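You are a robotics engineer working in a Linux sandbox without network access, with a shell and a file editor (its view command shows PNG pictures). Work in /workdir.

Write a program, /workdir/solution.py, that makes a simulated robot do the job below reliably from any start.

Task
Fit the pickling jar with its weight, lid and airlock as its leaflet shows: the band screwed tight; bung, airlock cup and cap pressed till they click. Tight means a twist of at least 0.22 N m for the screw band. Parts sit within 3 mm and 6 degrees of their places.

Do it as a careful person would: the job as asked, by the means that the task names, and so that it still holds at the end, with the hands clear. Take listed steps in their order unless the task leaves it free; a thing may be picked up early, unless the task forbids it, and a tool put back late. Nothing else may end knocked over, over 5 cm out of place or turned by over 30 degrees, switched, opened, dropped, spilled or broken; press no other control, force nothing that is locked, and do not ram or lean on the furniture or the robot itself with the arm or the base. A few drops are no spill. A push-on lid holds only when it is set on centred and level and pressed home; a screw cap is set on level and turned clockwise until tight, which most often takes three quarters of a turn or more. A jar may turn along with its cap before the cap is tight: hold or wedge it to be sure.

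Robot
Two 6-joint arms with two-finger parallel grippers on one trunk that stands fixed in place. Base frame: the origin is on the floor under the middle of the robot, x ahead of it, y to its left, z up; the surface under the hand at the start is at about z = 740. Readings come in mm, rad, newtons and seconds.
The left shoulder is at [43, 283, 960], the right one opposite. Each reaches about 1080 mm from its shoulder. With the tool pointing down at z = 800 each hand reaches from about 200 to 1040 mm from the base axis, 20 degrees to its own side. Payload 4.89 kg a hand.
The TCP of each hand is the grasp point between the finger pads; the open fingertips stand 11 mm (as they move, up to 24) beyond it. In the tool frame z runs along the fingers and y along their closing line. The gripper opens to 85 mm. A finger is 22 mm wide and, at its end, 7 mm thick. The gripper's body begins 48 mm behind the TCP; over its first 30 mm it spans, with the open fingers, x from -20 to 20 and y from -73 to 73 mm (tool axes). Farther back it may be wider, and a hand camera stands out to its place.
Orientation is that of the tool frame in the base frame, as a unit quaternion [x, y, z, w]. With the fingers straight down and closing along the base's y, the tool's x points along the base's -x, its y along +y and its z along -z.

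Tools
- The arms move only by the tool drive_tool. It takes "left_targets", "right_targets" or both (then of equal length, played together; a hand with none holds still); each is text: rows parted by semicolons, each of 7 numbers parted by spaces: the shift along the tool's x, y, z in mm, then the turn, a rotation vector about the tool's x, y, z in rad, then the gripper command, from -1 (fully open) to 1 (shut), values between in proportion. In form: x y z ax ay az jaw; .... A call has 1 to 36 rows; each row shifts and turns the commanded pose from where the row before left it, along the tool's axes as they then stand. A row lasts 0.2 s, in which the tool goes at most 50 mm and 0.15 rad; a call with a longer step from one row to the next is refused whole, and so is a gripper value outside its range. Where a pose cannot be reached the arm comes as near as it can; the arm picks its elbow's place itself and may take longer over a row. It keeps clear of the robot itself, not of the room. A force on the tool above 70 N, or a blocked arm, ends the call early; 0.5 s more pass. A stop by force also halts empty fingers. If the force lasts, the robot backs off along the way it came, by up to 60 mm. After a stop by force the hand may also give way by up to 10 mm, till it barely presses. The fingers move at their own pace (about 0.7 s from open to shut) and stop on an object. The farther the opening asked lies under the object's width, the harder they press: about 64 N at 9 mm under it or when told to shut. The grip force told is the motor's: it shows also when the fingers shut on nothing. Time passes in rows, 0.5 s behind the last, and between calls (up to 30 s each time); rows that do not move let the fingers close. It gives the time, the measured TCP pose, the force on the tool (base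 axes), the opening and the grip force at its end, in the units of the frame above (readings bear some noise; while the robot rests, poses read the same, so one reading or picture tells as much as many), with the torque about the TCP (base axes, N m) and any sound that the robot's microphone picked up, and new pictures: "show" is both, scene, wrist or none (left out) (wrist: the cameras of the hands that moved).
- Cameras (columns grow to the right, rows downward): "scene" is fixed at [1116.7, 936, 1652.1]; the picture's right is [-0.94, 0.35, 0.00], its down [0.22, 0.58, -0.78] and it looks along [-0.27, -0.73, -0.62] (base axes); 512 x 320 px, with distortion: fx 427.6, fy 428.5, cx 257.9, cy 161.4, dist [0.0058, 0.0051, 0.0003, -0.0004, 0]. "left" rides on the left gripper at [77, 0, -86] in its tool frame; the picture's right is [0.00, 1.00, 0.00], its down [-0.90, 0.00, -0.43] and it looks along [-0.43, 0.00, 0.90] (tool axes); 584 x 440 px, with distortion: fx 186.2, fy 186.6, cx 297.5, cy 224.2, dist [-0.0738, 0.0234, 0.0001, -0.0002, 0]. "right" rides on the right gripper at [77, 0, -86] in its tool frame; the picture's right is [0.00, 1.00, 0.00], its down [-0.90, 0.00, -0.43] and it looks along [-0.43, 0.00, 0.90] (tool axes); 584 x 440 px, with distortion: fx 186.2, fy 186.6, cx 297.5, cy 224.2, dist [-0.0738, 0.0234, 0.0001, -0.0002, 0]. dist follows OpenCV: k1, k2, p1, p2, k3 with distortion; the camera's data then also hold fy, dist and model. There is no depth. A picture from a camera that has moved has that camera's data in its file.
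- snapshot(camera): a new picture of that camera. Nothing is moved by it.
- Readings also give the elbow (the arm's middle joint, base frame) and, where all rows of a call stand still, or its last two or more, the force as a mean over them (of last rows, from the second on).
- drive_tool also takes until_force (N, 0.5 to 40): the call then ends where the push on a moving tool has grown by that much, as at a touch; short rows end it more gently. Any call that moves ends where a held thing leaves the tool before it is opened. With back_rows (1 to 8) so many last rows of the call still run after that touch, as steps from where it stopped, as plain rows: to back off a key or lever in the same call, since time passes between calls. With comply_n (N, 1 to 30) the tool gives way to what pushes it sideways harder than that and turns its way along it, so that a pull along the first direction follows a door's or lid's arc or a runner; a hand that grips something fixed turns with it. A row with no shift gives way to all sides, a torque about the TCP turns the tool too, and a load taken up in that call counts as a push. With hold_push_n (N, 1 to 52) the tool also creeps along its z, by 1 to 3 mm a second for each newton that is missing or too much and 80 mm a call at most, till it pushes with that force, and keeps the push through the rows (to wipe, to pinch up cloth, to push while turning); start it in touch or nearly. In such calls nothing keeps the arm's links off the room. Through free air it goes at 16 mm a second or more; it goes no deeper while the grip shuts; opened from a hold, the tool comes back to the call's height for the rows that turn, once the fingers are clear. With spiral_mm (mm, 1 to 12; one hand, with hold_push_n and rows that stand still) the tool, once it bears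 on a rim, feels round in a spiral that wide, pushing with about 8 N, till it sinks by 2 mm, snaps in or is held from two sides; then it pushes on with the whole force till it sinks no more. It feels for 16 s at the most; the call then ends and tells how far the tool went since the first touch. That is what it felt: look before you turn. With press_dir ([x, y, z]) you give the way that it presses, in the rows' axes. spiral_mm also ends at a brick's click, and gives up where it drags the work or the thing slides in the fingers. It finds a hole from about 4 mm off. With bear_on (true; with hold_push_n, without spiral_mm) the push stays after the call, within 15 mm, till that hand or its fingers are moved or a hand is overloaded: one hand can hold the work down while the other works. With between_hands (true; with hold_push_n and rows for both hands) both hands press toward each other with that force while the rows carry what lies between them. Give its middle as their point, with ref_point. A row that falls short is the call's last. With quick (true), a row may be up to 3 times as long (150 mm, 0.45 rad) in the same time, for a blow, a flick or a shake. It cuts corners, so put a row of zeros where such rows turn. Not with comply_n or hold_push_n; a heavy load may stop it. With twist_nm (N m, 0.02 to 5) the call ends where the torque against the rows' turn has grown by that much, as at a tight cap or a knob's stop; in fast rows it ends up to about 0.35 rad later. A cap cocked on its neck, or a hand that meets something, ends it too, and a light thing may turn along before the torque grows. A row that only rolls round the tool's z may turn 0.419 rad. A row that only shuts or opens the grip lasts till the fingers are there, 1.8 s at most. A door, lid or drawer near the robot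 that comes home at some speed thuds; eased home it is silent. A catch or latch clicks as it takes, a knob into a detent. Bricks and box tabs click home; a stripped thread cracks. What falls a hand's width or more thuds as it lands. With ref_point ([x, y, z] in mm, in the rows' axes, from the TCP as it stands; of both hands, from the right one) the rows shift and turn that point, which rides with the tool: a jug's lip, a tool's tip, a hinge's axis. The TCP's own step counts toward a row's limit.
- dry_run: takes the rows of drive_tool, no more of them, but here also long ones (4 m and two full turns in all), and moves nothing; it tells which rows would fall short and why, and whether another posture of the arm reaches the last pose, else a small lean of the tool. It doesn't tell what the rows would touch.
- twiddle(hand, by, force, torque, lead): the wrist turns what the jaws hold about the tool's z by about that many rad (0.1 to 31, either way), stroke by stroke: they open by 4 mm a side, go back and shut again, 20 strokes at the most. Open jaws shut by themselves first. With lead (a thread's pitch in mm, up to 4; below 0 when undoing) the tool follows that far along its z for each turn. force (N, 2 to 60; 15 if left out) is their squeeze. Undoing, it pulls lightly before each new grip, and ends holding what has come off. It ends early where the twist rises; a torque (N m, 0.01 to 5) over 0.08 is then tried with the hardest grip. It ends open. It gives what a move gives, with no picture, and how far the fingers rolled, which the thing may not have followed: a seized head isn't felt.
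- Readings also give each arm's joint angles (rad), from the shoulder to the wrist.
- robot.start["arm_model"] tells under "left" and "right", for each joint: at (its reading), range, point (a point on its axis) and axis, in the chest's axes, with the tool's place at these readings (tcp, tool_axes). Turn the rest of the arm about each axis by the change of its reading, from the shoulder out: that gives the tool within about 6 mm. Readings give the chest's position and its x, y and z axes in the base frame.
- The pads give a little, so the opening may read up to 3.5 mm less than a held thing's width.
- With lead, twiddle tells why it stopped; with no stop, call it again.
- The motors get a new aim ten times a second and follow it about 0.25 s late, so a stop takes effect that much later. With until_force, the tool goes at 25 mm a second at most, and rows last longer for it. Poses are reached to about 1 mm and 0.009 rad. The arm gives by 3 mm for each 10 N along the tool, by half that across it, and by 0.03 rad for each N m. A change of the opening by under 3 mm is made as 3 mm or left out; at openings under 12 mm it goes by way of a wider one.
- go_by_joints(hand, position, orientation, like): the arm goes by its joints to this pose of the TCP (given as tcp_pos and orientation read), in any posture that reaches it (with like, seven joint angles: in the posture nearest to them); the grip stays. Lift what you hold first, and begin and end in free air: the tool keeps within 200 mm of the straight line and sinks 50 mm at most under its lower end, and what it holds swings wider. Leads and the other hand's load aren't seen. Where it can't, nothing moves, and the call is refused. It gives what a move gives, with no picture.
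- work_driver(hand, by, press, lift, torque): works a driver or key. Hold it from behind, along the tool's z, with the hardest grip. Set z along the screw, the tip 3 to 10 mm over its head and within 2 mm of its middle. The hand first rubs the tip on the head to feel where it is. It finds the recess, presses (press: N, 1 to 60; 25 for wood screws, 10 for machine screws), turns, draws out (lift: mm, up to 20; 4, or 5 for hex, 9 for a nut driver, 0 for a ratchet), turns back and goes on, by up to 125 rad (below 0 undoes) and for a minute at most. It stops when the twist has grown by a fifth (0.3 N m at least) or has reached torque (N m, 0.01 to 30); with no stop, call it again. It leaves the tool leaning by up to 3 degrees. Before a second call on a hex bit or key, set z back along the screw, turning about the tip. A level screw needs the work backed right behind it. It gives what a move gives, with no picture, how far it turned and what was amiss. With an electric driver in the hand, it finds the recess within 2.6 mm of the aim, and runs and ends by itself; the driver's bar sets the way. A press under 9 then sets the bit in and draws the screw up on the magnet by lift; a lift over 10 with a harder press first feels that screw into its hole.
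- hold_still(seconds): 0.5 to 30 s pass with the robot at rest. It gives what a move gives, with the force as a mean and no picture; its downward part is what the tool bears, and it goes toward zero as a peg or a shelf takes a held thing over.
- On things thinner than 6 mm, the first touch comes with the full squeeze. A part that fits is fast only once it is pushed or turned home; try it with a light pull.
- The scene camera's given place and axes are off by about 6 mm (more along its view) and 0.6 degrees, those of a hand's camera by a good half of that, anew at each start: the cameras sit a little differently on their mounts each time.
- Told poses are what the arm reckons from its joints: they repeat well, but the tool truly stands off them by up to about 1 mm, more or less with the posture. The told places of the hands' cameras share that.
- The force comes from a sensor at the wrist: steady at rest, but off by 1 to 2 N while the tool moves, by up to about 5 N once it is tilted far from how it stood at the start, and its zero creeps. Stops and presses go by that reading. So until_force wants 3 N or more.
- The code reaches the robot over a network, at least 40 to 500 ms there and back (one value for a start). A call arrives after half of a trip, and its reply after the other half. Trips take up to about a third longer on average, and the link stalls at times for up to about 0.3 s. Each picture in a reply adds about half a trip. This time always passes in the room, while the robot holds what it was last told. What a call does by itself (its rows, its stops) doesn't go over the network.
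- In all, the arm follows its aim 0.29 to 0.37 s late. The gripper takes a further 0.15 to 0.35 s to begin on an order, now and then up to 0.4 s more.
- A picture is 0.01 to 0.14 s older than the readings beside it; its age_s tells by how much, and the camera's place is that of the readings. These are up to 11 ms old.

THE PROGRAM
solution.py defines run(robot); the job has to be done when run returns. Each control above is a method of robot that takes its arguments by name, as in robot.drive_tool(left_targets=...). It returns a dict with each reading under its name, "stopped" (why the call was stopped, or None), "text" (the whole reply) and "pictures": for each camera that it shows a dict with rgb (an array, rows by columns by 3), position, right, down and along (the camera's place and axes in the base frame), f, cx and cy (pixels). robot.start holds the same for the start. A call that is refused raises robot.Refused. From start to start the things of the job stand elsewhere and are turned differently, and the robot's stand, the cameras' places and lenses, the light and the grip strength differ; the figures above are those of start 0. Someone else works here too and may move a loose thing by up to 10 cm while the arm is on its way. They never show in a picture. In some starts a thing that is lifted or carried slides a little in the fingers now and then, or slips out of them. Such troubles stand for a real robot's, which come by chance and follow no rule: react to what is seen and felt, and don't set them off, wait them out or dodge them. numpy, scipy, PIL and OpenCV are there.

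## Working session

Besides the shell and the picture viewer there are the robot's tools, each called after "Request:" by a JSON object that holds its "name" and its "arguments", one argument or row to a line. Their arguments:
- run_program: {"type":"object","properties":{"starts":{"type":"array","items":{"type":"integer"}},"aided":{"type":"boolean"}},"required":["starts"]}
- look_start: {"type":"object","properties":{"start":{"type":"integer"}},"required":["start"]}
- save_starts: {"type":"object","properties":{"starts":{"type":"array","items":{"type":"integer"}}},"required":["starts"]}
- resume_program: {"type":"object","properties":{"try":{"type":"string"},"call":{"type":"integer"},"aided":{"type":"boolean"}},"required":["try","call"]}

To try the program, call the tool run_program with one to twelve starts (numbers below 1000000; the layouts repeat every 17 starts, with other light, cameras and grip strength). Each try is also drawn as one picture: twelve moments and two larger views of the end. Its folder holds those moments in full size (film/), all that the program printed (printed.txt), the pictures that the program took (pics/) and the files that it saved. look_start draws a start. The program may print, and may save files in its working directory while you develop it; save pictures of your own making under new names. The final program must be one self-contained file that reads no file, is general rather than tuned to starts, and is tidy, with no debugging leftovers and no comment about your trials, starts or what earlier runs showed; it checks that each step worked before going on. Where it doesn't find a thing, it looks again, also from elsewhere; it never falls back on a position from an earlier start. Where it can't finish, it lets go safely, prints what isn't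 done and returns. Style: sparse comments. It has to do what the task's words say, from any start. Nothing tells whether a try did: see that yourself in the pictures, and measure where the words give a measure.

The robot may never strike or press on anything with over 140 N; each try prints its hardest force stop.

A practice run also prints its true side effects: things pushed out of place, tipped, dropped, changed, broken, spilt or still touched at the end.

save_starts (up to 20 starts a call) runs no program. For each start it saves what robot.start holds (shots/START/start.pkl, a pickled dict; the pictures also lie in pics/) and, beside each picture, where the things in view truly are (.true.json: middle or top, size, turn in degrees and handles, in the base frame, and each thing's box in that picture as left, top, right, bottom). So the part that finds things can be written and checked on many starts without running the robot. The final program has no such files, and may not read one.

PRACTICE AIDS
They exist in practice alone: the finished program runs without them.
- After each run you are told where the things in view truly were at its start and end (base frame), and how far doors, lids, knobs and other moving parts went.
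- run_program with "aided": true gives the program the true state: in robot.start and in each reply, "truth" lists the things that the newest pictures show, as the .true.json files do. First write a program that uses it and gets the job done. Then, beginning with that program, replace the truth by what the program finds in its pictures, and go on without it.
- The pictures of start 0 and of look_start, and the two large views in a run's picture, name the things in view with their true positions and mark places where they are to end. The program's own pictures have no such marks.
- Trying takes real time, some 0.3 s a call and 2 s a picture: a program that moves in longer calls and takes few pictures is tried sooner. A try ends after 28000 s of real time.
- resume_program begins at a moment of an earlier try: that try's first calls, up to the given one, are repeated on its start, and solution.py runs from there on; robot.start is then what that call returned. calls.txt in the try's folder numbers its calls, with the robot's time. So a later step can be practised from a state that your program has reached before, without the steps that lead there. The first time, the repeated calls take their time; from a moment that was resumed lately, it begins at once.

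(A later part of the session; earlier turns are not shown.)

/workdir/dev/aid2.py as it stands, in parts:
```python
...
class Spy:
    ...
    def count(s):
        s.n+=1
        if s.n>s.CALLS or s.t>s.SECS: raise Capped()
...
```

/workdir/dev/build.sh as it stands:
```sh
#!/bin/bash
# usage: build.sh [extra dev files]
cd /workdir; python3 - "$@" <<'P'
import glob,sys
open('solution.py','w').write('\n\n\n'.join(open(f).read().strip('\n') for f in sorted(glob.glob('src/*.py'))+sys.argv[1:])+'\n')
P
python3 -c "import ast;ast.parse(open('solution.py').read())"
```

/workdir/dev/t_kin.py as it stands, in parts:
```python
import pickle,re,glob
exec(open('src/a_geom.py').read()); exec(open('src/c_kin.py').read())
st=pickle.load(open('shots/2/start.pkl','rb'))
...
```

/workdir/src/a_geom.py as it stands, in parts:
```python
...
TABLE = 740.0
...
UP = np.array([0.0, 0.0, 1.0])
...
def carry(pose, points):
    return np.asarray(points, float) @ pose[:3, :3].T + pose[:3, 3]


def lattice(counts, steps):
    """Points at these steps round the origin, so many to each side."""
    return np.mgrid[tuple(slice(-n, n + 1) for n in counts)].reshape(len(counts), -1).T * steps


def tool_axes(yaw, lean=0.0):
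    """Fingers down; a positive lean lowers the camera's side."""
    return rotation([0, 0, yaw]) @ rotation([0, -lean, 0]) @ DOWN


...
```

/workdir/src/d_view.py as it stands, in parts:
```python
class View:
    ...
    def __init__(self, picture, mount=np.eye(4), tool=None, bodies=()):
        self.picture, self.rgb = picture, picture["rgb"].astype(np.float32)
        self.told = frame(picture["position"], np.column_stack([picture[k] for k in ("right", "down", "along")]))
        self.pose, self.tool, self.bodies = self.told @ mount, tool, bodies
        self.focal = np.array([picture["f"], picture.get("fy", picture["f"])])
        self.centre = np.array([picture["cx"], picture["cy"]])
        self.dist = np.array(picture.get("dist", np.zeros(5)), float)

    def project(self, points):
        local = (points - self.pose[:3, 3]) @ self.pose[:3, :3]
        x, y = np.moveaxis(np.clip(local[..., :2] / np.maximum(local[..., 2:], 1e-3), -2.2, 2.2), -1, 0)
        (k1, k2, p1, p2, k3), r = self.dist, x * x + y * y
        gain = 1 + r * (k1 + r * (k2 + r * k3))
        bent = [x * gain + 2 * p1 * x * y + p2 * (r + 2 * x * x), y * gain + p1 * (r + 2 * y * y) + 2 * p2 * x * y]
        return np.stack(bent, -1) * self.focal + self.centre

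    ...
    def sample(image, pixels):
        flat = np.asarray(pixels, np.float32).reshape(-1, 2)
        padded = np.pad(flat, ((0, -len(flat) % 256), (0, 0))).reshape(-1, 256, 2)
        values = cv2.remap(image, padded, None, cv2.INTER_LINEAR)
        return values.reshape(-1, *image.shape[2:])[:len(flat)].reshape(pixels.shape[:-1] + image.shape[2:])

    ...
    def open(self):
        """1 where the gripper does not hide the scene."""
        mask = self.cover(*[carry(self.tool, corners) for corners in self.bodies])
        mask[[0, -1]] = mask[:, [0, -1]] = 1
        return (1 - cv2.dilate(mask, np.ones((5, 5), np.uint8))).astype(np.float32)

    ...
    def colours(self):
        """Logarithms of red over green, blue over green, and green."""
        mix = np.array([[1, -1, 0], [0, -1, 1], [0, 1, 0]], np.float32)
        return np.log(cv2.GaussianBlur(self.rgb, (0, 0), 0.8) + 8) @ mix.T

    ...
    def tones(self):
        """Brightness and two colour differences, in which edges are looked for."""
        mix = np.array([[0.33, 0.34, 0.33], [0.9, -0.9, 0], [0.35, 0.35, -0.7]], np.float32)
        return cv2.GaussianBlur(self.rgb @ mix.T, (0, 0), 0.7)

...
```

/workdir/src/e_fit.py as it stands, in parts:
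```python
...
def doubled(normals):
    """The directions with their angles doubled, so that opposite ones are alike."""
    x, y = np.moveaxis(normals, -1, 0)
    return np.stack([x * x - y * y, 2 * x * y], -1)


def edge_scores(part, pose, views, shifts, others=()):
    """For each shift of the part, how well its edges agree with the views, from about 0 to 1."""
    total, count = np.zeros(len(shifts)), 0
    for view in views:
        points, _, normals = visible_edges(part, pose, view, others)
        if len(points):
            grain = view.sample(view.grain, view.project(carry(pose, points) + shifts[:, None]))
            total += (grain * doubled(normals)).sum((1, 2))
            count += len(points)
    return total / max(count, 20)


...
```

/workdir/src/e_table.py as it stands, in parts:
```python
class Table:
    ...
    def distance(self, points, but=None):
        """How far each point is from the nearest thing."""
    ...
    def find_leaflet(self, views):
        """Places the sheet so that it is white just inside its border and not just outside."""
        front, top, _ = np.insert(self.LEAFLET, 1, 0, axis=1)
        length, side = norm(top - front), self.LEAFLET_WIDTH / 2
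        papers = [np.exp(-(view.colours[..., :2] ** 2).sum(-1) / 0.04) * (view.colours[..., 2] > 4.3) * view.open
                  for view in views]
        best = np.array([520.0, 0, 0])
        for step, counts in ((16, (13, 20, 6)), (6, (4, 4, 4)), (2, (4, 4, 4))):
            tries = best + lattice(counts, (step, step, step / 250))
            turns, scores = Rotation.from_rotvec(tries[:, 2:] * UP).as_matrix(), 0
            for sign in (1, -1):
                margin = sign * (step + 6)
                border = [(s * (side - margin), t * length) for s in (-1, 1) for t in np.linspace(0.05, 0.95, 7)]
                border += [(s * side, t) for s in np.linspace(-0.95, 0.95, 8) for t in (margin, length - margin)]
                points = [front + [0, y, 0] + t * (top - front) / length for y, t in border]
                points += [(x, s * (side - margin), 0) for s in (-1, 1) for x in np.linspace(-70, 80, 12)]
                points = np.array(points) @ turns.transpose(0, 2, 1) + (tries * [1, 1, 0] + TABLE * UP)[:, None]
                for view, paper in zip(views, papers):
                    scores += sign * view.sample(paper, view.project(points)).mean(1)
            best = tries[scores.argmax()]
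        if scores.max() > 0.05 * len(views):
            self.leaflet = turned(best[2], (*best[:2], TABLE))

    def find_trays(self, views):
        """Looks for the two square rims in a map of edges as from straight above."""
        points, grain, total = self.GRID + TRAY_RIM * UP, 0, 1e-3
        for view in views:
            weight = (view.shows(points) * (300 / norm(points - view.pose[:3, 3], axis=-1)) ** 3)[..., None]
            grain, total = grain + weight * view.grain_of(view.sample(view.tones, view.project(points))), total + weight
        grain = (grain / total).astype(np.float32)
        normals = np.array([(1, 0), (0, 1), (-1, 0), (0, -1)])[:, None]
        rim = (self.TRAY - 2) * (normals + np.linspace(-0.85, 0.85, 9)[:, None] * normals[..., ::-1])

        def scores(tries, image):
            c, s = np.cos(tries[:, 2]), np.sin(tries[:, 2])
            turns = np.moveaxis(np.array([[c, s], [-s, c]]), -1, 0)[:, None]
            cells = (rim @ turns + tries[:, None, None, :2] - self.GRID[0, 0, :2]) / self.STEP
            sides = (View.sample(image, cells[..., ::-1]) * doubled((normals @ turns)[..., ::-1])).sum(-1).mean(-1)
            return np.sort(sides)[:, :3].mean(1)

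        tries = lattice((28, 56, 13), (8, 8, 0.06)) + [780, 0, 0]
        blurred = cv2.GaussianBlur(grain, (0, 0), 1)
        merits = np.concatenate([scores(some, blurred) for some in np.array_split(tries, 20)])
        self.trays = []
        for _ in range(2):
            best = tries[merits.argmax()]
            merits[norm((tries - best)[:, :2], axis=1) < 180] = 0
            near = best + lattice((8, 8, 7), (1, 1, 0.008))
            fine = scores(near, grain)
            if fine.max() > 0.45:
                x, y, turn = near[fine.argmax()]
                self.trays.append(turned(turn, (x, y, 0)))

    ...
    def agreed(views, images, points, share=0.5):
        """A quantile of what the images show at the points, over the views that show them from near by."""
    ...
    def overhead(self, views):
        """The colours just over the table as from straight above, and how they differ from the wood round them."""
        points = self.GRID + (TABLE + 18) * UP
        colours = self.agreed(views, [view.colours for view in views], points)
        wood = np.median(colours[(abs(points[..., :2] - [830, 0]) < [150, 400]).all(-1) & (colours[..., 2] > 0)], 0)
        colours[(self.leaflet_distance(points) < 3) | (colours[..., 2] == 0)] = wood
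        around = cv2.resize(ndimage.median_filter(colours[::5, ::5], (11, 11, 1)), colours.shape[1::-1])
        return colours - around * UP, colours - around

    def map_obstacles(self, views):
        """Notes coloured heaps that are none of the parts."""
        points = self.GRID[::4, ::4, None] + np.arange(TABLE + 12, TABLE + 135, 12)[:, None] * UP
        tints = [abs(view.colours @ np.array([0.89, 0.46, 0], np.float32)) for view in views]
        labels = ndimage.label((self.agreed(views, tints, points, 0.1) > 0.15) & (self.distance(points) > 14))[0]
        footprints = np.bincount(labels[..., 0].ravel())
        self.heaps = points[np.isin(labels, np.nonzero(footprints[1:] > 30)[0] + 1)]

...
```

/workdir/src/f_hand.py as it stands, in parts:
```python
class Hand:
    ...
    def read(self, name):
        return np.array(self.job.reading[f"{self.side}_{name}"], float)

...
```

```bash
cd /workdir; python3 - <<'P'
import re
def sub(f,a,b):
    s=open(f).read(); assert s.count(a)==1,(f,a,s.count(a)); open(f,'w').write(s.replace(a,b))
sub('src/a_geom.py','''def tool_axes(yaw''','''def in_batches(function, items, size):
    """The function's results for all the items, worked out a few at a time to spare memory."""
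    return np.concatenate([function(items[i:i + size]) for i in range(0, len(items), size)])


def tool_axes(yaw''')
sub('src/e_fit.py','''            grain = view.sample(view.grain, view.project(carry(pose, points) + shifts[:, None]))
            total += (grain * doubled(normals)).sum((1, 2))
            count += len(points)
''','''            def score(some):
                grain = view.sample(view.grain, view.project(carry(pose, points) + some[:, None]))
                return (grain * doubled(normals)).sum((1, 2))

            total += in_batches(score, shifts, 150)
            count += len(points)
''')
sub('src/e_table.py','''        best = np.array([520.0, 0, 0])
        for step, counts in ((16, (13, 20, 6)), (6, (4, 4, 4)), (2, (4, 4, 4))):
            tries = best + lattice(counts, (step, step, step / 250))
            turns, scores = Rotation.from_rotvec(tries[:, 2:] * UP).as_matrix(), 0
            for sign in (1, -1):
                margin = sign * (step + 6)
                border = [(s * (side - margin), t * length) for s in (-1, 1) for t in np.linspace(0.05, 0.95, 7)]
                border += [(s * side, t) for s in np.linspace(-0.95, 0.95, 8) for t in (margin, length - margin)]
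                points = [front + [0, y, 0] + t * (top - front) / length for y, t in border]
                points += [(x, s * (side - margin), 0) for s in (-1, 1) for x in np.linspace(-70, 80, 12)]
                points = np.array(points) @ turns.transpose(0, 2, 1) + (tries * [1, 1, 0] + TABLE * UP)[:, None]
                for view, paper in zip(views, papers):
                    scores += sign * view.sample(paper, view.project(points)).mean(1)
            best = tries[scores.argmax()]
''','''
        def whiteness(tries, margin):
            border = [(s * (side - margin), t * length) for s in (-1, 1) for t in np.linspace(0.05, 0.95, 7)]
            border += [(s * side, t) for s in np.linspace(-0.95, 0.95, 8) for t in (margin, length - margin)]
            points = [front + [0, y, 0] + t * (top - front) / length for y, t in border]
            points += [(x, s * (side - margin), 0) for s in (-1, 1) for x in np.linspace(-70, 80, 12)]
            turns = Rotation.from_rotvec(-tries[:, 2:] * UP).as_matrix()
            points = np.array(points) @ turns + (tries * [1, 1, 0] + TABLE * UP)[:, None]
            return sum(view.sample(paper, view.project(points)).mean(1) for view, paper in zip(views, papers))

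        best = np.array([520.0, 0, 0])
        for step, counts in ((16, (13, 20, 6)), (6, (4, 4, 4)), (2, (4, 4, 4))):
            tries = best + lattice(counts, (step, step, step / 250))
            scores = in_batches(lambda some: whiteness(some, step + 6) - whiteness(some, -step - 6), tries, 700)
            best = tries[scores.argmax()]
''')
sub('src/e_table.py','''np.concatenate([scores(some, blurred) for some in np.array_split(tries, 20)])''','''in_batches(lambda some: scores(some, blurred), tries, 2000)''')
sub('src/e_table.py','''        colours = self.agreed(views, [view.colours for view in views], points)
''','''        colours = in_batches(lambda some: self.agreed(views, [view.colours for view in views], some), points, 25)
''')
sub('src/e_table.py','''        labels = ndimage.label((self.agreed(views, tints, points, 0.1) > 0.15) & (self.distance(points) > 14))[0]
''','''        tinted = in_batches(lambda some: self.agreed(views, tints, some, 0.1), points, 8) > 0.15
        labels = ndimage.label(tinted & (self.distance(points) > 14))[0]
''')
sub('src/d_view.py','''picture, picture["rgb"].astype(np.float32)''','''picture, picture["rgb"]''')
sub('src/d_view.py','''cv2.GaussianBlur(self.rgb, (0, 0), 0.8) + 8''','''cv2.GaussianBlur(np.float32(self.rgb), (0, 0), 0.8) + 8''')
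sub('src/d_view.py','''cv2.GaussianBlur(self.rgb @ mix.T, (0, 0), 0.7)''','''cv2.GaussianBlur(np.float32(self.rgb) @ mix.T, (0, 0), 0.7)''')
P
dev/build.sh; cat dev/dv.py; export OMP_NUM_THREADS=1 OPENBLAS_NUM_THREADS=1; ls runs | tail -30; python3 dev/t_mem.py 023_start548
```

```text
import sys,glob,numpy as np,cv2,time
sys.path.insert(0,'/workdir/dev')
from logs import load,pic,rgb,sheet,NAMES
exec('\n\n'.join(open(f).read() for f in sorted(glob.glob('/workdir/src/*.py'))))
np.set_printoptions(suppress=True,precision=2,linewidth=200)
def view(e,mount=np.eye(4),load=False): return View(pic(e),mount,e.get('pose'),(gripper_hulls(e['width']) if e['side'] else [])+([carry(e['hold'],P[e['load']].skin())] if load and e.get('load') else []))
def true_pose(part,t):
    tilt=np.radians(t['tilt']); yaw=np.radians(t['yaw'])
    ax=rotation([0,0,yaw])@rotation([tilt,0,0])@UP if t['tilt']>20 else UP
    foot=np.array(t['centre'])-ax*part.height/2
    if t['tilt']<3: foot[2]=t['foot_top_z'][0]
    return axis_frame(foot,ax)
def truth(e,name,key='truth'):
    T={x['name']:x for x in e['truth']} if key=='truth' else e['all']
    return T.get(NAMES.get(name,name))
def crop(v,part,pose,size=300,draw=True,others=(),span=1.25,dots=None):
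    px=v.project(carry(pose,part.skin(24))); c=(px.max(0)+px.min(0))/2; h=max((px.max(0)-px.min(0)).max()/2*span,10); k=size/(2*h)
    A=np.array([[k,0,size/2-k*c[0]],[0,k,size/2-k*c[1]]]); im=cv2.warpAffine(v.rgb,A,(size,size),flags=cv2.INTER_CUBIC).clip(0,255).astype(np.uint8)
    if draw:
        for p in visible_edges(part,pose,v,others)[1]: cv2.circle(im,tuple(np.round(8*(A@[*p,1])).astype(int)),8,(255,0,255),-1,cv2.LINE_AA,3)
    return im
_M={}
def mount(run,side):
    import os,pickle
    f=f'/workdir/v/mount_{run}_{side}.npy'
    if not os.path.exists(f):
        L=load(run); V=[view(e) for e in L if e['tag'] in('survey','start','calib','high') and e['side']==side]
        np.save(f,find_mount(V))
    return np.load(f)
P={p.name:p for p in make_parts()}
import pickle,os
RUNS=[d.split('/')[-2] for d in sorted(glob.glob('/workdir/runs/01[3-9]*/log.pkl')+glob.glob('/workdir/runs/0[2-9]*/log.pkl'))]
def survey(run):
    L=load(run); S=[]
    for e in L:
        if e['tag'] not in('scene','start','high','survey','calib'): break
        S.append(e)
    return S,[view(e,mount(run,e['side']) if e['side'] else np.eye(4)) for e in S],S[-1]['all']
class Plot:
    def __init__(s,x0,x1,y0,y1,n=520,g=.5):
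        s.b=(x0,x1,y0,y1); s.n=n; s.im=np.full((n,n,3),255,np.uint8)
        for v in np.arange(-5,5,g): cv2.line(s.im,s.p(v,y0),s.p(v,y1),(200,)*3 if abs(v)>1e-6 else (0,)*3); cv2.line(s.im,s.p(x0,v),s.p(x1,v),(200,)*3 if abs(v)>1e-6 else (0,)*3)
    def p(s,x,y): x0,x1,y0,y1=s.b; return int((x-x0)/(x1-x0)*s.n),int((y1-y)/(y1-y0)*s.n)
    def dot(s,x,y,c,r=2): cv2.circle(s.im,s.p(x,y),r,c,-1)
COL=dict(jar=(128,128,0),follower=(0,180,0),weight=(0,0,0),lid=(0,220,220),band=(140,70,20),bung=(255,0,0),cup=(255,0,255),bell=(0,0,255),cap=(230,210,0))

def axis_frame(foot, axis):
    """A frame at foot whose z is axis."""
    axis = unit(axis)
    x = unit(np.cross([0, 1, 0] if abs(axis[1]) < 0.9 else [1, 0, 0], axis))
    return frame(foot, np.column_stack([x, np.cross(axis, x), axis]))


021_start510
021_start511
021_start512
021_start515
021_start516
021_start518
021_start519
021_start520
021_start523
021_start524
021_start525
021_start526
022_start529
022_start530
022_start533
022_start534
022_start537
022_start540
023_start544
023_start545
023_start546
023_start547
023_start548
023_start551
023_start553
023_start554
023_start555
023_start556
023_start558
023_start560
import 111 111
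loaded 122 216
table          now 6 peak 9 | rss 129 max 216  0s
leaflet        now 25 peak 34 | rss 158 max 216  1s
mount          now 25 peak 47 | rss 171 max 227  3s
mount          now 25 peak 47 | rss 211 max 230  2s
leaflet        now 100 peak 124 | rss 260 max 260  2s
trays          now 159 peak 180 | rss 320 max 331  1s
overhead       now 163 peak 172 | rss 326 max 331  0s
jar            now 178 peak 190 | rss 341 max 351  3s
follower       now 178 peak 190 | rss 346 max 351  2s
weight         now 190 peak 202 | rss 353 max 362  9s
lid            now 194 peak 206 | rss 357 max 366  8s
band           now 194 peak 206 | rss 362 max 366  3s
bung           now 194 peak 206 | rss 362 max 366  2s
cup            now 194 peak 206 | rss 362 max 366  19s
bell           now 194 peak 206 | rss 362 max 366  2s
cap            now 194 peak 206 | rss 362 max 366  2s
obstacles      now 194 peak 224 | rss 363 max 366  0s
height         now 196 peak 208 | rss 359 max 369  2s
```

```bash
cd /workdir; export OMP_NUM_THREADS=1 OPENBLAS_NUM_THREADS=1; (python3 dev/t_scatter.py 022_start529 022_start530 > v/sc.txt 2>&1 &) ; grep -n -E "Trying|FITTED|DROP|insp" runs/023_start548/log.txt | cut -c1-170 | tail -42
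```

```text
1071:P232 c825 1419.0 r inspect bell ([549.0, -237.0, 752.0], 90, [738.0, 766.0]) 
1073:P233 c827 1421.8 r inspect bell ([549.0, -237.0, 752.0], 90, [738.0, 766.0]) 
1075:   insp 2 bell [ 547.  -236.1  752. ] tilt 90 ERR [-2.   0.9  0. ] -0 mz 10.1
1092:P236 c840 1443.4 r inspect cup ([746.0, -3.0, 916.0], 0, [883.0, 949.0]) 
1094:P237 c842 1445.4 r inspect cup ([746.0, -3.0, 916.0], 0, [883.0, 949.0]) 
1096:   insp 2 cup [743.4  -1.8 916.2] tilt 0 ERR [-2.6  1.2  0.2] 0 mz 10.1
1218:Trying again: the bell does not go in.
1227:P256 c954 1606.0 r inspect bell ([548.0, -239.0, 752.0], 90, [738.0, 766.0]) 
1229:P257 c956 1609.4 r inspect bell ([548.0, -239.0, 752.0], 90, [738.0, 766.0]) 
1231:   insp 2 bell [ 545.5 -238.   752. ] tilt 90 ERR [-2.5  1.   0. ] -0 mz 10.2
1247:P260 c968 1631.0 r inspect cup ([743.0, 17.0, 916.0], 0, [883.0, 949.0]) 
1249:P261 c970 1635.7 r inspect cup ([743.0, 17.0, 916.0], 0, [883.0, 949.0]) 
1251:Trying again: the cup is not where it was.
1305:P278 c1015 1730.9 r inspect bell ([548.0, -239.0, 752.0], 90, [738.0, 766.0]) 
1307:P279 c1017 1734.1 r inspect bell ([548.0, -239.0, 752.0], 90, [738.0, 766.0]) 
1309:   insp 2 bell [ 545.6 -238.2  752. ] tilt 90 ERR [-2.4  0.8  0. ] -0 mz 10.4
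1326:P282 c1030 1756.6 r inspect cup ([743.0, 17.0, 916.0], 0, [883.0, 949.0]) 
1328:P283 c1032 1758.2 r inspect cup ([743.0, 17.0, 916.0], 0, [883.0, 949.0]) 
1330:   insp 2 cup [741.6  18.7 916.2] tilt 0 ERR [-1.4  1.7  0.2] 0 mz 10.4
1343:P285 c1044 1773.9 r inspect bell ([741.0, 19.0, 925.0], 0, [904.0, 945.0]) 
1345:P286 c1046 1775.7 r inspect bell ([741.0, 19.0, 925.0], 0, [904.0, 945.0]) 
1348:Trying again: the bell is not where it was.
1351:P287 c1049 1788.6 l inspect bell ([741.0, 19.0, 925.0], 0, [904.0, 945.0]) 
1353:P288 c1051 1790.1 l inspect bell ([741.0, 19.0, 925.0], 0, [904.0, 945.0]) 
1355:   insp 2 bell [741.6  19.6 923.3] tilt 0 ERR [ 0.6  0.6 -1.7] 0 mz 0.7
1356:FITTED bell 1790.1
1359:P289 c1054 1796.2 l inspect cap ([923.0, 360.0, 746.0], 0, [740.0, 753.0]) 
1361:P290 c1056 1798.1 l inspect cap ([923.0, 360.0, 746.0], 0, [740.0, 753.0]) 
1363:   insp 2 cap [922.9 359.8 746.4] tilt 0 ERR [-0.1 -0.2  0.4] 0 mz -0.1
1380:P293 c1069 1815.8 l inspect cup ([742.0, 17.0, 916.0], 0, [883.0, 949.0]) 
1382:P294 c1071 1817.4 l inspect cup ([742.0, 17.0, 916.0], 0, [883.0, 949.0]) 
1384:   insp 2 cup [742.9  17.6 916.2] tilt 0 ERR [0.9 0.6 0.2] 0 mz -0.1
1398:P296 c1084 1833.3 l inspect cap ([742.0, 18.0, 949.0], 0, [942.0, 955.0]) 
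1400:P297 c1086 1834.8 l inspect cap ([742.0, 18.0, 949.0], 0, [942.0, 955.0]) 
1402:   insp 2 cap [742.7  17.4 947.9] tilt 0 ERR [ 0.7 -0.6 -1.1] 0 mz -0.1
1405:P298 c1089 1838.4 l inspect cap ([742.0, 18.0, 949.0], 0, [942.0, 955.0]) 
1407:P299 c1091 1840.0 l inspect cap ([742.0, 18.0, 949.0], 0, [942.0, 955.0]) 
1409:   insp 2 cap [742.6  17.2 948.4] tilt 0 ERR [ 0.6 -0.8 -0.6] 0 mz -0.1
1419:P300 c1101 1854.1 l inspect cap ([742.0, 17.0, 948.0], 0, [941.0, 954.0]) 
1421:P301 c1103 1855.9 l inspect cap ([742.0, 17.0, 948.0], 0, [941.0, 954.0]) 
1423:   insp 2 cap [742.8  17.1 946.6] tilt 0 ERR [ 0.8  0.1 -1.4] 0 mz -0.1
1424:FITTED cap 1855.9
```

```bash
cd /workdir; grep -n -E "Trying|FITTED|DROP|insp . bung" runs/023_start555/log.txt | cut -c1-170 | tail -30; grep -n -B6 -A3 "held up" runs/023_start545/log.txt | cut -c1-200
```

```text
11:DROPS {np.str_('bell'): 0, np.str_('cup'): 0}
100:FITTED follower 143.4
182:FITTED weight 262.6
226:FITTED lid 322.1
323:FITTED band 499.1
331:   insp 2 bung [813.8 154.  756.4] tilt 0 ERR [ 0.8 -1.   0.4] 0 mz 1.0
365:   insp 2 bung [744.6 -27.7 897.8] tilt 24 ERR [-0.4 -1.7 -0.2] -0 mz 1.0
366:Trying again: the bung sits askew.
374:   insp 2 bung [744.8 -25.9 896.2] tilt 8 ERR [-0.2  0.1 -1.8] -16 mz 1.0
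406:   insp 2 bung [744.1 -30.2 897.3] tilt 37 ERR [ 0.1 -1.2  0.3] -1 mz 1.0
407:Trying again: the bung sits askew.
417:   insp 2 bung [744.1 -29.1 897.9] tilt 38 ERR [ 0.1 -0.1  0.9] 0 mz 0.5
452:   insp 2 bung [744.  -29.7 895.8] tilt 0 ERR [ 0.   0.3 -0.2] -1 mz 0.5
459:   insp 2 bung [744.2 -30.  896.2] tilt 0 ERR [ 0.2 -0.   0.2] -1 mz 0.5
478:   insp 2 bung [744.1 -29.8 890.6] tilt 0 ERR [0.1 0.2 0.6] 0 mz 0.5
479:FITTED bung 724.9
502:DROP cup [695.2 112.4 815.4]
505:Trying again: the cup left the fingers.
578:   insp 2 bung [744.9 -29.8 890.4] tilt 0 ERR [0.9 0.2 0.4] 0 mz 1.0
627:FITTED cup 1002.1
648:DROP bell [722.2  43.1 980.4]
651:Trying again: the bell left the fingers.
738:FITTED bell 1194.6
809:FITTED cap 1295.0
472-  c361 602.1 r grasp<pick<fetch [704.3 164.8 805.2] F [ 0.  -0.1  2.3] T0.05 w44.9/0 q-0.40  
473-P100 c362 602.1 r approach cup ([715.0, 183.0, 763.0], 90, [746.0, 780.0]) 
474-   M confirm cup 0.65 [714.8 184.5 763. ] tilt 90 ERR [-0.2  1.5  0. ] -0
475-  c363 605.8 r grasp<pick<fetch [706.  166.2 784.9] F [-0.3  0.1  1.9] T0.01 w44.9/0 q-0.40  
476-  c364 606.8 r move<settle<grasp [706.  165.2 783.4] F [ 0.1 -0.1  2.1] T0.06 w44.9/0 q-0.39  
477-  c365 608.7 r move<settle<grasp [702.1 159.7 790.9] F [-0.1  0.   2.1] T0.03 w44.9/0 q-0.39 stopped in row 1 (right hand): the arm w 
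478:Trying again: the right arm was held up.
479-  c366 610.4 r shift<let_go [701.4 159.1 836.2] F [-0.3 -0.1  2.1] T0.02 w44.9/0 q-0.40  
480-  c367 612.2 l set_opening<reach_for<grasp [ 520.2  518.4 1091.1] F [ 0.4 -0.3  0.5] T0.01 w45.2/0 q-0.49  
481-  c368 618.1 r move<travel<_drop_travel [ 518.9 -519.1 1089.8] F [0.4 0.1 0.2] T0.01 w44.9/0 q-0.50  
```

```bash
cd /workdir; grep -n -E "Trying|FITTED|DROP|insp |mount|stock" runs/023_start548/log.txt | cut -c1-130 | head -75; for r in runs/02[123]_*; do echo $r $(grep -E "insp " $r/log.txt | awk '{print $NF}' | tr '\n' ' ' | cut -c1-190); done
```

```text
11:DROPS {np.str_('bell'): 0, np.str_('follower'): 0}
30:   mount [0.7 5.6 1. ] [-1.7 -3.7 -2. ]
49:   mount [ 0.7 -1.2  7.3] [-7.8 -1.7 -4.2]
50:   stock jar [746.5  -2.6 807.5] tilt 0 ERR [-0.5  0.4  0.5] 0
51:   stock follower [ 879.7 -123.1  766.2] tilt 0 ERR [-1.3 -0.1  0.2] 0
52:   stock weight [ 789.6 -255.1  759. ] tilt 0 ERR [-1.4 -1.1  0. ] 0
53:   stock lid [ 771.8 -133.7  756.5] tilt 0 ERR [-1.2 -0.7  0.5] 0
54:   stock band [ 865.5 -227.1  754. ] tilt 0 ERR [-1.5 -0.1  0. ] 0
55:   stock bung [783.8 216.7 756.4] tilt 0 ERR [-0.2 -0.3  0.4] 0
56:   stock cup [967.2 165.9 757. ] tilt 90 ERR [ 1.2 -0.1  0. ] -0
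57:   stock bell [828.1 262.8 766.2] tilt 0 ERR [ 0.1 -0.2  0.2] 0
58:   stock cap [922.6 358.6 746.4] tilt 0 ERR [-0.4 -1.4  0.4] 0
72:   insp 2 follower [ 879.8 -123.2  766.2] tilt 0 ERR [-1.2 -0.2  0.2] 0 mz 10.7
87:DROP follower [765.7  70.  942.9]
90:Trying again: the follower left the fingers.
129:   stock jar [746.3  -2.4 807.5] tilt 0 ERR [-0.7  0.6  0.5] 0
130:   stock follower [842.1  19.7 752.9] tilt 114 ERR [-0.9 -0.3 -0.1] -2
131:   stock weight [ 789.7 -255.2  759. ] tilt 0 ERR [-1.3 -1.2  0. ] 0
132:   stock lid [ 771.9 -133.2  756.5] tilt 0 ERR [-1.1 -0.2  0.5] 0
133:   stock band [ 865.5 -227.3  754. ] tilt 0 ERR [-1.5 -0.3  0. ] 0
134:   stock bung [783.7 216.6 756.4] tilt 0 ERR [-0.3 -0.4  0.4] 0
135:   stock cup [965.4 165.9 757. ] tilt 90 ERR [-0.6 -0.1  0. ] -0
136:   stock bell [828.2 262.9 766.2] tilt 0 ERR [ 0.2 -0.1  0.2] 0
137:   stock cap [922.7 358.9 746.4] tilt 0 ERR [-0.3 -1.1  0.4] 0
144:   insp 2 follower [842.3  20.  752.9] tilt 114 ERR [-0.7 -0.  -0.1] -2 mz -0.5
152:   insp 2 follower [842.8  19.8 752.9] tilt 114 ERR [-0.2 -0.2 -0.1] -2 mz -0.7
189:   insp 2 follower [ 640.1 -269.4  760.2] tilt 0 ERR [-0.9  0.6  0.2] 0 mz 10.7
207:   insp 2 jar [745.9  -3.3 807.5] tilt 0 ERR [-1.1 -0.3  0.5] 0 mz 10.7
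219:FITTED follower 327.1
226:   insp 2 weight [ 790.2 -254.7  759. ] tilt 0 ERR [-0.8 -0.7  0. ] 0 mz 9.9
239:Trying again: the weight left the fingers.
277:   stock jar [745.8  -3.2 807.5] tilt 0 ERR [-1.2 -0.2  0.5] 0
278:   stock follower [745.8  -3.2 852.2] tilt 0 ERR [-1.2 -0.2  0.2] 0
279:   stock weight [ 789.2 -248.5  759. ] tilt 0 ERR [-1.8 -0.5  0. ] 0
280:   stock lid [ 771.6 -133.7  756.5] tilt 0 ERR [-1.4 -0.7  0.5] 0
281:   stock band [ 867.7 -156.2  754. ] tilt 0 ERR [-1.3 -0.2  0. ] 0
282:   stock bung [783.7 216.6 756.4] tilt 0 ERR [-0.3 -0.4  0.4] 0
283:   stock cup [967.6 166.2 757. ] tilt 90 ERR [1.6 0.2 0. ] -0
284:   stock bell [828.1 262.8 766.2] tilt 0 ERR [ 0.1 -0.2  0.2] 0
285:   stock cap [922.7 358.5 746.4] tilt 0 ERR [-0.3 -1.5  0.4] 0
293:   insp 2 weight [ 789.6 -248.1  759. ] tilt 0 ERR [-1.4 -0.1  0. ] 0 mz 9.5
314:   insp 2 jar [745.5  -3.4 807.5] tilt 0 ERR [-1.5 -0.4  0.5] 0 mz 9.5
333:   insp 2 weight [747.9  -2.3 849. ] tilt 0 ERR [-1.1 -0.3  0. ] 0 mz 9.5
340:   insp 2 jar [745.9  -3.6 807.5] tilt 0 ERR [-1.1 -0.6  0.5] 0 mz 9.5
365:   insp 2 weight [746.2  -2.8 849. ] tilt 0 ERR [-0.8  0.2  0. ] 0 mz 9.5
367:FITTED weight 503.4
374:   insp 2 lid [ 771.9 -133.5  756.5] tilt 0 ERR [-1.1 -0.5  0.5] 0 mz 9.8
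395:   insp 2 jar [745.1  -3.3 807.5] tilt 0 ERR [-0.9 -0.3  0.5] 0 mz 9.8
411:   insp 2 lid [745.1  -3.7 880.1] tilt 0 ERR [-0.9 -0.7  1.1] 0 mz 9.8
412:FITTED lid 544.6
419:   insp 2 band [ 867.9 -155.9  754. ] tilt 0 ERR [-1.1  0.1  0. ] 0 mz 9.9
437:   insp 2 lid [745.2  -3.6 879.5] tilt 0 ERR [-0.8 -0.6  0.5] 0 mz 9.9
454:   insp 2 band [744.6  -3.3 877.1] tilt 0 ERR [-1.4 -0.3  0.1] 0 mz 9.9
461:   insp 2 band [744.4  -3.4 877.7] tilt 0 ERR [-1.6 -0.4  0.7] 0 mz 9.9
508:   insp 2 band [745.2  -3.4 871.6] tilt 0 ERR [-0.8 -0.4 -0.4] 0 mz 9.9
509:FITTED band 665.4
517:   insp 2 bung [784.1 216.9 756.4] tilt 0 ERR [ 0.1 -0.1  0.4] 0 mz -0.4
538:   insp 2 lid [747.5  -3.1 879.5] tilt 0 ERR [ 0.5 -0.1  0.5] 0 mz -0.4
553:   insp 2 bung [741.6  -3.1 896.2] tilt 6 ERR [-1.4 -0.1 -1.8] -19 mz -0.4
560:   insp 2 bung [741.2  -2.6 896.5] tilt 0 ERR [-1.8  0.4 -1.5] -25 mz -0.4
583:   insp 2 bung [745.9  -2.6 890.7] tilt 0 ERR [-0.1  0.4 -0.3] 0 mz -0.4
584:FITTED bung 743.3
591:   insp 2 cup [968.  164.1 757. ] tilt 90 ERR [ 2.  -1.9  0. ] -0 mz -0.4
606:Trying again: the cup sits badly in the fingers.
615:   insp 2 cup [976.8 163.7 757. ] tilt 90 ERR [ 0.8 -0.3  0. ] -0 mz -0.4
633:   insp 2 bung [746.1  -3.9 890.4] tilt 0 ERR [ 0.1 -0.9 -0.6] 0 mz -0.4
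652:   insp 2 cup [746.4  -3.4 918.1] tilt 0 ERR [ 0.4 -0.4  1.1] 0 mz -0.4
660:   insp 2 cup [745.4  -3.7 915.8] tilt 0 ERR [-0.6 -0.7 -1.2] 0 mz -0.4
685:   insp 2 cup [745.6  -3.6 914.8] tilt 0 ERR [-0.4 -0.6 -1.2] 0 mz -0.4
686:FITTED cup 878.5
693:   insp 2 bell [828.4 262.5 766.2] tilt 0 ERR [ 0.4 -0.5  0.2] 0 mz -0.9
707:DROP bell [760.2  61.7 963.3]
710:Trying again: the bell left the fingers.
747:   stock jar [744.7  -2.6 807.5] tilt 0 ERR [-1.3  0.4  0.5] 0
748:   stock follower [744.7  -2.6 852.2] tilt 0 ERR [-1.3 -0.6  0.2] 0
runs/021_start510 4.3 4.3 4.3 4.3 4.3 4.3 4.3 4.3 4.3 4.3 4.0 4.0 4.0 4.0 4.0 0.6 0.6 0.6 4.0 4.0 0.6 0.6 0.6 0.6 0.6 0.6 4.0 4.0 -0.2 0.7 0.9 1.1 1.1 0.7 0.7 0.8 0.9 0.8 0.8 0.7 0.7 0.6 0.6
runs/021_start511 1.8 1.8 1.3 1.3 1.3 1.3 1.3 1.5 1.5 1.5 1.3 1.3 1.3 1.3 1.3 1.5 1.3 1.3 1.3 1.3 1.1
runs/021_start512 5.6
runs/021_start515 -3.8 -3.8 -4.1 -4.1 -4.1 -4.1 -4.1 -4.3 -4.3 -4.3 -4.3 -4.4 -4.4 -4.4 -4.4 -4.4 -4.6 -4.6 -4.6 -4.6 -4.6 -4.6 -4.6 -4.6 -4.6 -4.6 -4.8 -4.8 -4.8 -1.4 -1.4 -1.4 -1.4 -1.4 -1.4 -1.4
runs/021_start516 4.3 4.3 3.9 3.9 3.9 3.9 3.9 3.8 4.0 4.0 4.0 4.1 4.1 4.1 4.1 4.1 4.1 4.1 4.1 4.1 4.1 4.1 4.1 4.1 4.1 4.1 3.6 3.6 3.7 3.7 3.7 -1.5 -1.5 -1.5 -1.5 -1.5
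runs/021_start518 3.2 3.2 3.0 3.0 3.0 3.0 3.0 3.4 3.4 3.4 3.4 3.4 3.4 3.4 3.4 3.7 3.7 3.7 3.7 3.7 3.7 3.7 3.7 3.7 3.7 3.7 3.5 3.5 3.8 3.8 3.8 4.0 4.0 4.0 4.0 4.0
runs/021_start519 -9.9 -9.9 -10.9 -10.9 -3.2 -3.2 -3.2 -3.2 -3.2 -3.2 -3.6 -3.6 -3.6 -11.2 -11.2 -11.2 -11.2 -3.6 -3.6 -3.1 -3.1 -3.1 -3.1 -3.1 -3.1 -3.1 -3.1 -3.1 -3.1 -3.1 -3.1 -3.1 -3.1 -3.1 -3.1 -3.6 -3.6
runs/021_start520 4.7 4.7 4.7 4.7 4.7 4.3 4.3 4.3 4.3 4.3 4.2 4.2 4.2 4.4 4.4 4.4 4.4 4.4 4.4 -2.3 -2.3 -2.3 -2.3 -2.3 -2.3 -2.3 -2.3 -2.3 -2.3 -2.7 -1.7 -1.7 4.6 4.6 4.3 -1.2 3.9 -0.8 4.0 -0.7 3.7 3.7 3.6 -0
runs/021_start523 2.1 2.1 1.5 1.5 1.5 1.5 1.5 1.7 1.4 1.7 -4.0 -4.0 -4.0 1.5 1.5 1.5 1.5 1.5 -3.6 -3.6 -3.6 -3.6 -3.6 -3.6 -3.6 -3.6 -3.6 -3.6 -3.6 -3.6 -3.6 -3.6 -3.6 -3.6 -4.1 -4.1 -4.1 -4.0 -4.0 -4.0 -4.0
runs/021_start524 6.3 6.3 5.4 5.7 5.7 5.7 5.7 5.7 5.5 5.5 5.5 5.5 5.5 5.5 5.5 5.5 -3.3 -3.3 -3.3 -3.3 -3.3 5.5 5.5 -3.3 -3.3 -3.3 5.5 5.5 5.1 5.1 5.1 -3.9 -4.1 -4.3 4.8 4.8 4.8 4.8 4.8
runs/021_start525 0.6 0.6 -7.6 -7.6 -7.6 0.6 0.6 -7.6 -7.6 -7.6 -6.7 -6.7 -6.7 -6.7 -6.7 -6.7 -6.7 -6.7 -6.4 -6.4 -6.4 -6.4 -6.4 -6.4 -6.4 -6.4 0.6 0.6 0.6 0.6 0.6 -6.8 -6.8 -6.8 -7.0 -7.0 -7.0 -7.0 -7.0
runs/021_start526 -2.4 -2.4 -2.6 -2.6 -2.6 -2.6 -2.6 -2.6 -2.2 -2.2 -2.2 -1.9 -1.9 -1.9 -1.9 -1.9 -1.5 -1.5 -1.5 -1.5 -1.5 -1.5 -1.5 -1.5 -1.5 -1.5 -1.5 -1.5 -1.4 -1.4 -1.4 -2.6 -2.6 -2.6 -2.6 -2.6
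runs/022_start529 1.3 0.8 13.1 13.1 1.2 13.1 13.1 0.9 1.8 1.9 2.2 2.2 1.8 13.1 13.1 13.1
runs/022_start530 -2.4 0.9 1.6 1.6 -2.5 1.4 1.7 -3.0 2.5 -3.3 2.5 3.1 2.6 2.6 1.8 1.9
runs/022_start533 -1.1 -6.7 -5.9 -5.9 -1.0 -5.8 -5.8 -1.2 -1.3 -1.2 -1.2 -1.2 -1.1 -1.1 -4.8 -2.7
runs/022_start534 -2.3 -1.8 -1.8 2.7 -1.5 2.8 2.6 3.0 2.7 2.7 2.8 -1.2 -1.2 -1.6 -1.7
runs/022_start537 -3.2 10.3 10.9 10.9 -3.2 10.7 -3.2 -3.4 -2.8 -2.7 -2.7 -2.7 11.0 -2.7 11.3 10.9
runs/022_start540 -2.9 -2.2 0.2 -2.6 -2.3 -0.1 0.8 0.4 0.7 1.9 -2.3 -2.3 -2.2 -0.5
runs/023_start544 -0.6 -8.1 -7.5 -0.2 -0.2 -0.4 -0.4 -0.5 -0.5 -0.5 -0.5 -0.5 -0.3 -0.3 -0.3 -0.6 -0.6 -0.6 -0.6 -0.6 -6.6 -6.6 -6.6 -6.6 -6.6 -6.6 -6.6 -6.6 -6.6 -6.6 -6.6 -6.6 -6.6 -0.6 -0.6 -7.6 -7.6 -7.6
runs/023_start545 -6.1 -6.1 -6.6 -6.6 -6.6 -6.6 -6.6 -6.4 -6.4 -6.4 -6.5 -6.5 -6.5 -6.5 -6.5 -6.1 -6.1 -6.1 -6.1 -6.1 -6.1 -2.3 -2.3 -2.3 -6.1 -6.1 -6.6 -6.8 -6.8 -6.8 -1.6 -1.6 -1.6 -1.6 -1.6
runs/023_start546 4.5 4.5 3.8 3.8 3.8 3.8 3.8 3.8 3.8 3.8 3.8 3.8 3.8 3.8 3.8 3.9 3.9 3.9 3.9 3.9 3.9 3.9 -1.2 -1.2 3.9 3.9 3.9 3.9 -1.2 -1.2 -1.7 4.1 3.8 3.9 3.9 4.0 4.0 4.1 4.1
runs/023_start547 3.1 3.3 3.3 2.5 2.5 2.5 2.5 2.5 2.5 2.5 2.5 2.6 2.6 2.6 2.6 2.6 -2.1 -2.1 -2.1 -2.1 -2.1 -2.1 -2.1 -2.1 -2.1 -2.1 -2.3 -2.2 -2.2 -2.2 -2.4 -2.4 -2.4 -2.4 -2.4
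runs/023_start548 10.7 -0.5 -0.7 10.7 10.7 9.9 9.5 9.5 9.5 9.5 9.5 9.8 9.8 9.8 9.9 9.9 9.9 9.9 9.9 -0.4 -0.4 -0.4 -0.4 -0.4 -0.4 -0.4 -0.4 -0.4 -0.4 -0.4 -0.9 -0.0 0.5 0.7 9.3 10.0 10.0 10.1 10.1 10.2 10.4 10
runs/023_start551
runs/023_start553 4.2 -0.7 -0.7 -0.7 3.9 3.9 3.9 -0.7 -0.7 -0.3 -0.3 -0.3 4.3 4.3 4.3 -0.3 -0.3 -0.1 -0.1 -0.1 -0.1 -0.1 -0.1 -0.1 -0.1 -0.1 -0.1 -0.1 -0.1 -0.1 -0.1 -0.5 -0.5 -0.5 -0.9 -0.6 -0.7 3.8 3.8 3.8
runs/023_start554 1.9 1.9 1.8 2.3 2.3 2.3 2.3 2.3 2.0 2.0 2.0 2.4 2.4 2.4 2.4 2.4 7.2 7.2 7.2 7.2 7.2 7.2 7.2 7.2 7.2 7.2 6.4 7.1 7.1 7.1 2.4 6.9 6.9 6.9 6.9 6.9
runs/023_start555 0.8 0.8 0.2 0.2 0.2 0.2 0.2 0.5 0.5 0.5 0.5 0.5 0.5 0.5 0.5 1.0 1.0 1.0 1.0 1.0 1.0 0.5 0.5 0.5 0.5 0.5 1.0 1.0 1.0 1.0 1.0 1.0 0.3 0.6 0.6 0.6 0.5 0.5 0.5 0.5 0.5
runs/023_start556
runs/023_start558 -0.8 -0.8 -1.3 -1.3 -1.3 -1.3 -1.3 -1.4 -1.4 -1.4 -1.3 -1.3 -1.3 -1.3 -1.3 1.5 1.5 1.5 -1.3 -1.3 1.5 1.5 1.5 -1.3 -1.3 -1.8 -1.3 -1.3 -1.3 1.3 -1.2 -1.2 -1.2 -1.2 -1.2 -1.2
runs/023_start560 8.2 8.2 8.5 8.5 7.7 7.7 7.7 7.7 7.7 7.6 7.6 7.6 8.0 8.0 8.0 8.0 8.0 7.7 7.7 7.7 7.7 7.7 7.7 7.7 7.7 7.7 7.7 7.7 7.7 7.7 7.1 7.1 7.1 -7.7 -7.7 -7.7 -7.7 -7.7
```

```bash
cd /workdir; grep -n -E "Trying|FITTED|DROP|insp |stock bell" runs/023_start548/log.txt | cut -c1-130 | sed -n '60,80p'; sed -n '1076,1125p' runs/023_start548/log.txt | cut -c1-150; cat v/sc.txt
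```

```text
1096:   insp 2 cup [743.4  -1.8 916.2] tilt 0 ERR [-2.6  1.2  0.2] 0 mz 10.1
1218:Trying again: the bell does not go in.
1231:   insp 2 bell [ 545.5 -238.   752. ] tilt 90 ERR [-2.5  1.   0. ] -0 mz 10.2
1251:Trying again: the cup is not where it was.
1301:   stock bell [ 547.1 -239.3  752. ] tilt 90 ERR [-0.9 -0.3  0. ] -0
1309:   insp 2 bell [ 545.6 -238.2  752. ] tilt 90 ERR [-2.4  0.8  0. ] -0 mz 10.4
1330:   insp 2 cup [741.6  18.7 916.2] tilt 0 ERR [-1.4  1.7  0.2] 0 mz 10.4
1348:Trying again: the bell is not where it was.
1355:   insp 2 bell [741.6  19.6 923.3] tilt 0 ERR [ 0.6  0.6 -1.7] 0 mz 0.7
1356:FITTED bell 1790.1
1363:   insp 2 cap [922.9 359.8 746.4] tilt 0 ERR [-0.1 -0.2  0.4] 0 mz -0.1
1384:   insp 2 cup [742.9  17.6 916.2] tilt 0 ERR [0.9 0.6 0.2] 0 mz -0.1
1402:   insp 2 cap [742.7  17.4 947.9] tilt 0 ERR [ 0.7 -0.6 -1.1] 0 mz -0.1
1409:   insp 2 cap [742.6  17.2 948.4] tilt 0 ERR [ 0.6 -0.8 -0.6] 0 mz -0.1
1423:   insp 2 cap [742.8  17.1 946.6] tilt 0 ERR [ 0.8  0.1 -1.4] 0 mz -0.1
1424:FITTED cap 1855.9
   M find_sockets wide socket 0.13 [ 511.  -209.1  750.9] tilt 0
   M find_sockets tall socket 0.13 [ 562.6 -259.3  754.4] tilt 0
  c828 1424.6 r move<travel<_drop_travel [ 564.5 -254.   815.1] F [ 0.3 -0.3  1.1] T0.03 w34.8/0 q0.63  
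  c829 1426.4 r grasp<pick<fetch [ 565.1 -255.1  789.1] F [0.4 0.5 1.6] T0.10 w34.8/0 q0.63  
P234 c830 1426.4 r approach bell ([549.0, -237.0, 752.0], 90, [738.0, 766.0]) 
   M confirm bell 0.92 [ 547.3 -236.7  752. ] tilt 90 ERR [-1.7  0.3  0. ] -0
  c831 1429.2 r grasp<pick<fetch [ 565.4 -255.5  769.1] F [0.4 0.6 1.7] T0.12 w34.8/0 q0.63  
  c832 1430.1 r move<settle<grasp [ 564.8 -254.2  769. ] F [0.5 0.4 1.3] T0.09 w34.8/0 q0.64  
  c833 1431.1 r move<settle<grasp [ 566.2 -254.5  769.1] F [0.3 0.1 1.2] T0.06 w34.8/0 q0.63  
  c834 1432.0 r move<settle<grasp [ 565.2 -255.4  769.2] F [0.3 0.1 1.2] T0.07 w34.8/0 q0.63  
  c835 1433.0 r move<settle<grasp [ 564.7 -254.5  769. ] F [0.6 0.1 1.5] T0.07 w34.8/0 q0.63  
  c836 1434.5 r set_opening<close_on<grasp [ 564.7 -254.4  769. ] F [0.6 0.3 1.2] T0.08 w24.1/50 q0.63  
P235 c837 1434.5 r held bell ([549.0, -238.0, 752.0], 90, [738.0, 766.0]) 
   M confirm bell 0.86 [ 547.3 -236.9  752. ] tilt 90 ERR [-1.7  1.1  0. ] -0
  c838 1436.3 r move<pick<fetch [ 564.9 -254.3  813.9] F [-0.1  0.4  1. ] T0.04 w24.1/50 q0.63  
  c839 1443.4 r move<travel<_drop_travel [ 714.8  -26.5 1025.6] F [0.  1.1 2.7] T0.12 w24.1/51 q-2.29  
P236 c840 1443.4 r inspect cup ([746.0, -3.0, 916.0], 0, [883.0, 949.0]) 
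  c841 1445.4 r move<travel<_drop_travel [ 778.5    9.3 1025.5] F [0.  0.5 2.1] T0.09 w24.1/51 q-2.24  
P237 c842 1445.4 r inspect cup ([746.0, -3.0, 916.0], 0, [883.0, 949.0]) 
   M measure cup 0.49 [743.4  -1.8 916.2] tilt 0 ERR [-2.6  1.2  0.2] 0
   insp 2 cup [743.4  -1.8 916.2] tilt 0 ERR [-2.6  1.2  0.2] 0 mz 10.1
  c843 1447.1 r move<travel<_drop_travel [ 751.3  -16.9 1016.2] F [0.1 1.2 2.6] T0.15 w24.1/50 q-2.29  
  c844 1448.0 r move<set_on [ 752.2  -15.8 1007.4] F [0.2 1.1 2.6] T0.15 w24.1/51 q-2.28  
P238 c845 1448.0 r over bell ([745.0, -1.0, 983.0], 0, [963.0, 1004.0]) 
   held 0.00 0.88 [744.   -0.8 982. ] tilt 0 ERR [-1.   0.2 -1. ] 0
  c846 1449.2 r move<settle<set_on [751.6 -17.5 998.5] F [-0.1  1.4  3. ] T0.16 w24.1/51 q-2.28  
  c847 1450.1 r move<settle<set_on [751.4 -16.4 998.7] F [-0.1  1.5  2.3] T0.13 w24.1/50 q-2.29  
  c848 1455.0 r shift<set_on [752.1 -17.4 971.2] F [0.7 0.9 3.8] T0.18 w24.1/51 q-2.30 stopped in row 21 (right hand): the forc 
  c849 1456.5 r move<set_on [ 751.2  -16.3 1006.4] F [0.3 0.9 1.9] T0.12 w24.1/50 q-2.29  
P239 c850 1456.5 r over bell ([743.0, -2.0, 982.0], 0, [962.0, 1003.0]) 
   held 0.00 0.91 [742.9  -1.5 981. ] tilt 0 ERR [-0.1  0.5 -1. ] 0
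  c851 1457.7 r move<settle<set_on [751.3 -16.2 998.7] F [0.2 0.8 2.4] T0.12 w24.1/50 q-2.28  
  c852 1462.5 r shift<set_on [751.4 -15.5 971.5] F [1.  0.6 2.9] T0.16 w24.1/50 q-2.27 stopped in row 21 (right hand): the forc 
  c853 1464.0 r move<set_on [ 751.3  -17.2 1006.5] F [0.1 0.7 1.6] T0.10 w24.1/51 q-2.29  
P240 c854 1464.0 r over bell ([744.0, -3.0, 982.0], 0, [962.0, 1003.0]) 
   held 0.00 0.88 [743.1  -2.3 981.1] tilt 0 ERR [-0.9  0.7 -0.9] 0
  c855 1465.2 r move<settle<set_on [752.  -17.9 998.3] F [0.1 0.8 2.5] T0.13 w24.1/50 q-2.30  
  c856 1466.1 r move<settle<set_on [751.5 -17.1 999.4] F [0.2 0.9 1.9] T0.14 w24.1/50 q-2.28  
  c857 1467.1 r move<settle<set_on [752.1 -17.8 998.1] F [0.1 0.9 2.2] T0.12 w24.1/50 q-2.30  
  c858 1468.0 r move<settle<set_on [751.9 -17.8 998.2] F [0.2 0.8 2.3] T0.13 w24.1/50 q-2.29  
  c859 1473.0 r shift<set_on [752.3 -18.6 971.1] F [0.3 1.1 2.9] T0.15 w24.1/50 q-2.29 stopped in row 22 (right hand): the forc 
  c860 1474.5 r move<set_on [ 752.1  -14.9 1006.4] F [0.5 0.5 1.7] T0.11 w24.1/50 q-2.29  
P241 c861 1474.5 r over bell ([745.0, 0.0, 982.0], 0, [962.0, 1003.0]) 
   held 0.00 0.89 [743.8  -0.1 981. ] tilt 0 ERR [-1.2 -0.1 -1. ] 0
  c862 1475.7 r move<settle<set_on [752.1 -16.3 999.3] F [0.  0.8 2.5] T0.12 w24.1/50 q-2.28  
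  c863 1476.6 r move<settle<set_on [752.9 -15.8 997.9] F [0.1 0.7 2.3] T0.11 w24.1/50 q-2.28  
  c864 1477.5 r move<settle<set_on [752.5 -16.4 999.1] F [0.1 0.9 1.6] T0.12 w24.1/51 q-2.29  
  c865 1478.5 r move<settle<set_on [751.7 -15.3 998.9] F [0.4 0.9 2.1] T0.14 w24.1/50 q-2.29  
  c866 1483.4 r shift<set_on [753.3 -15.9 971.3] F [-0.2  0.8  3.7] T0.08 w24.1/50 q-2.29 stopped in row 21 (right hand): the forc 
  c867 1484.9 r move<set_on [ 750.1  -16.8 1006.6] F [0.  1.1 2.3] T0.10 w24.1/51 q-2.29  
```

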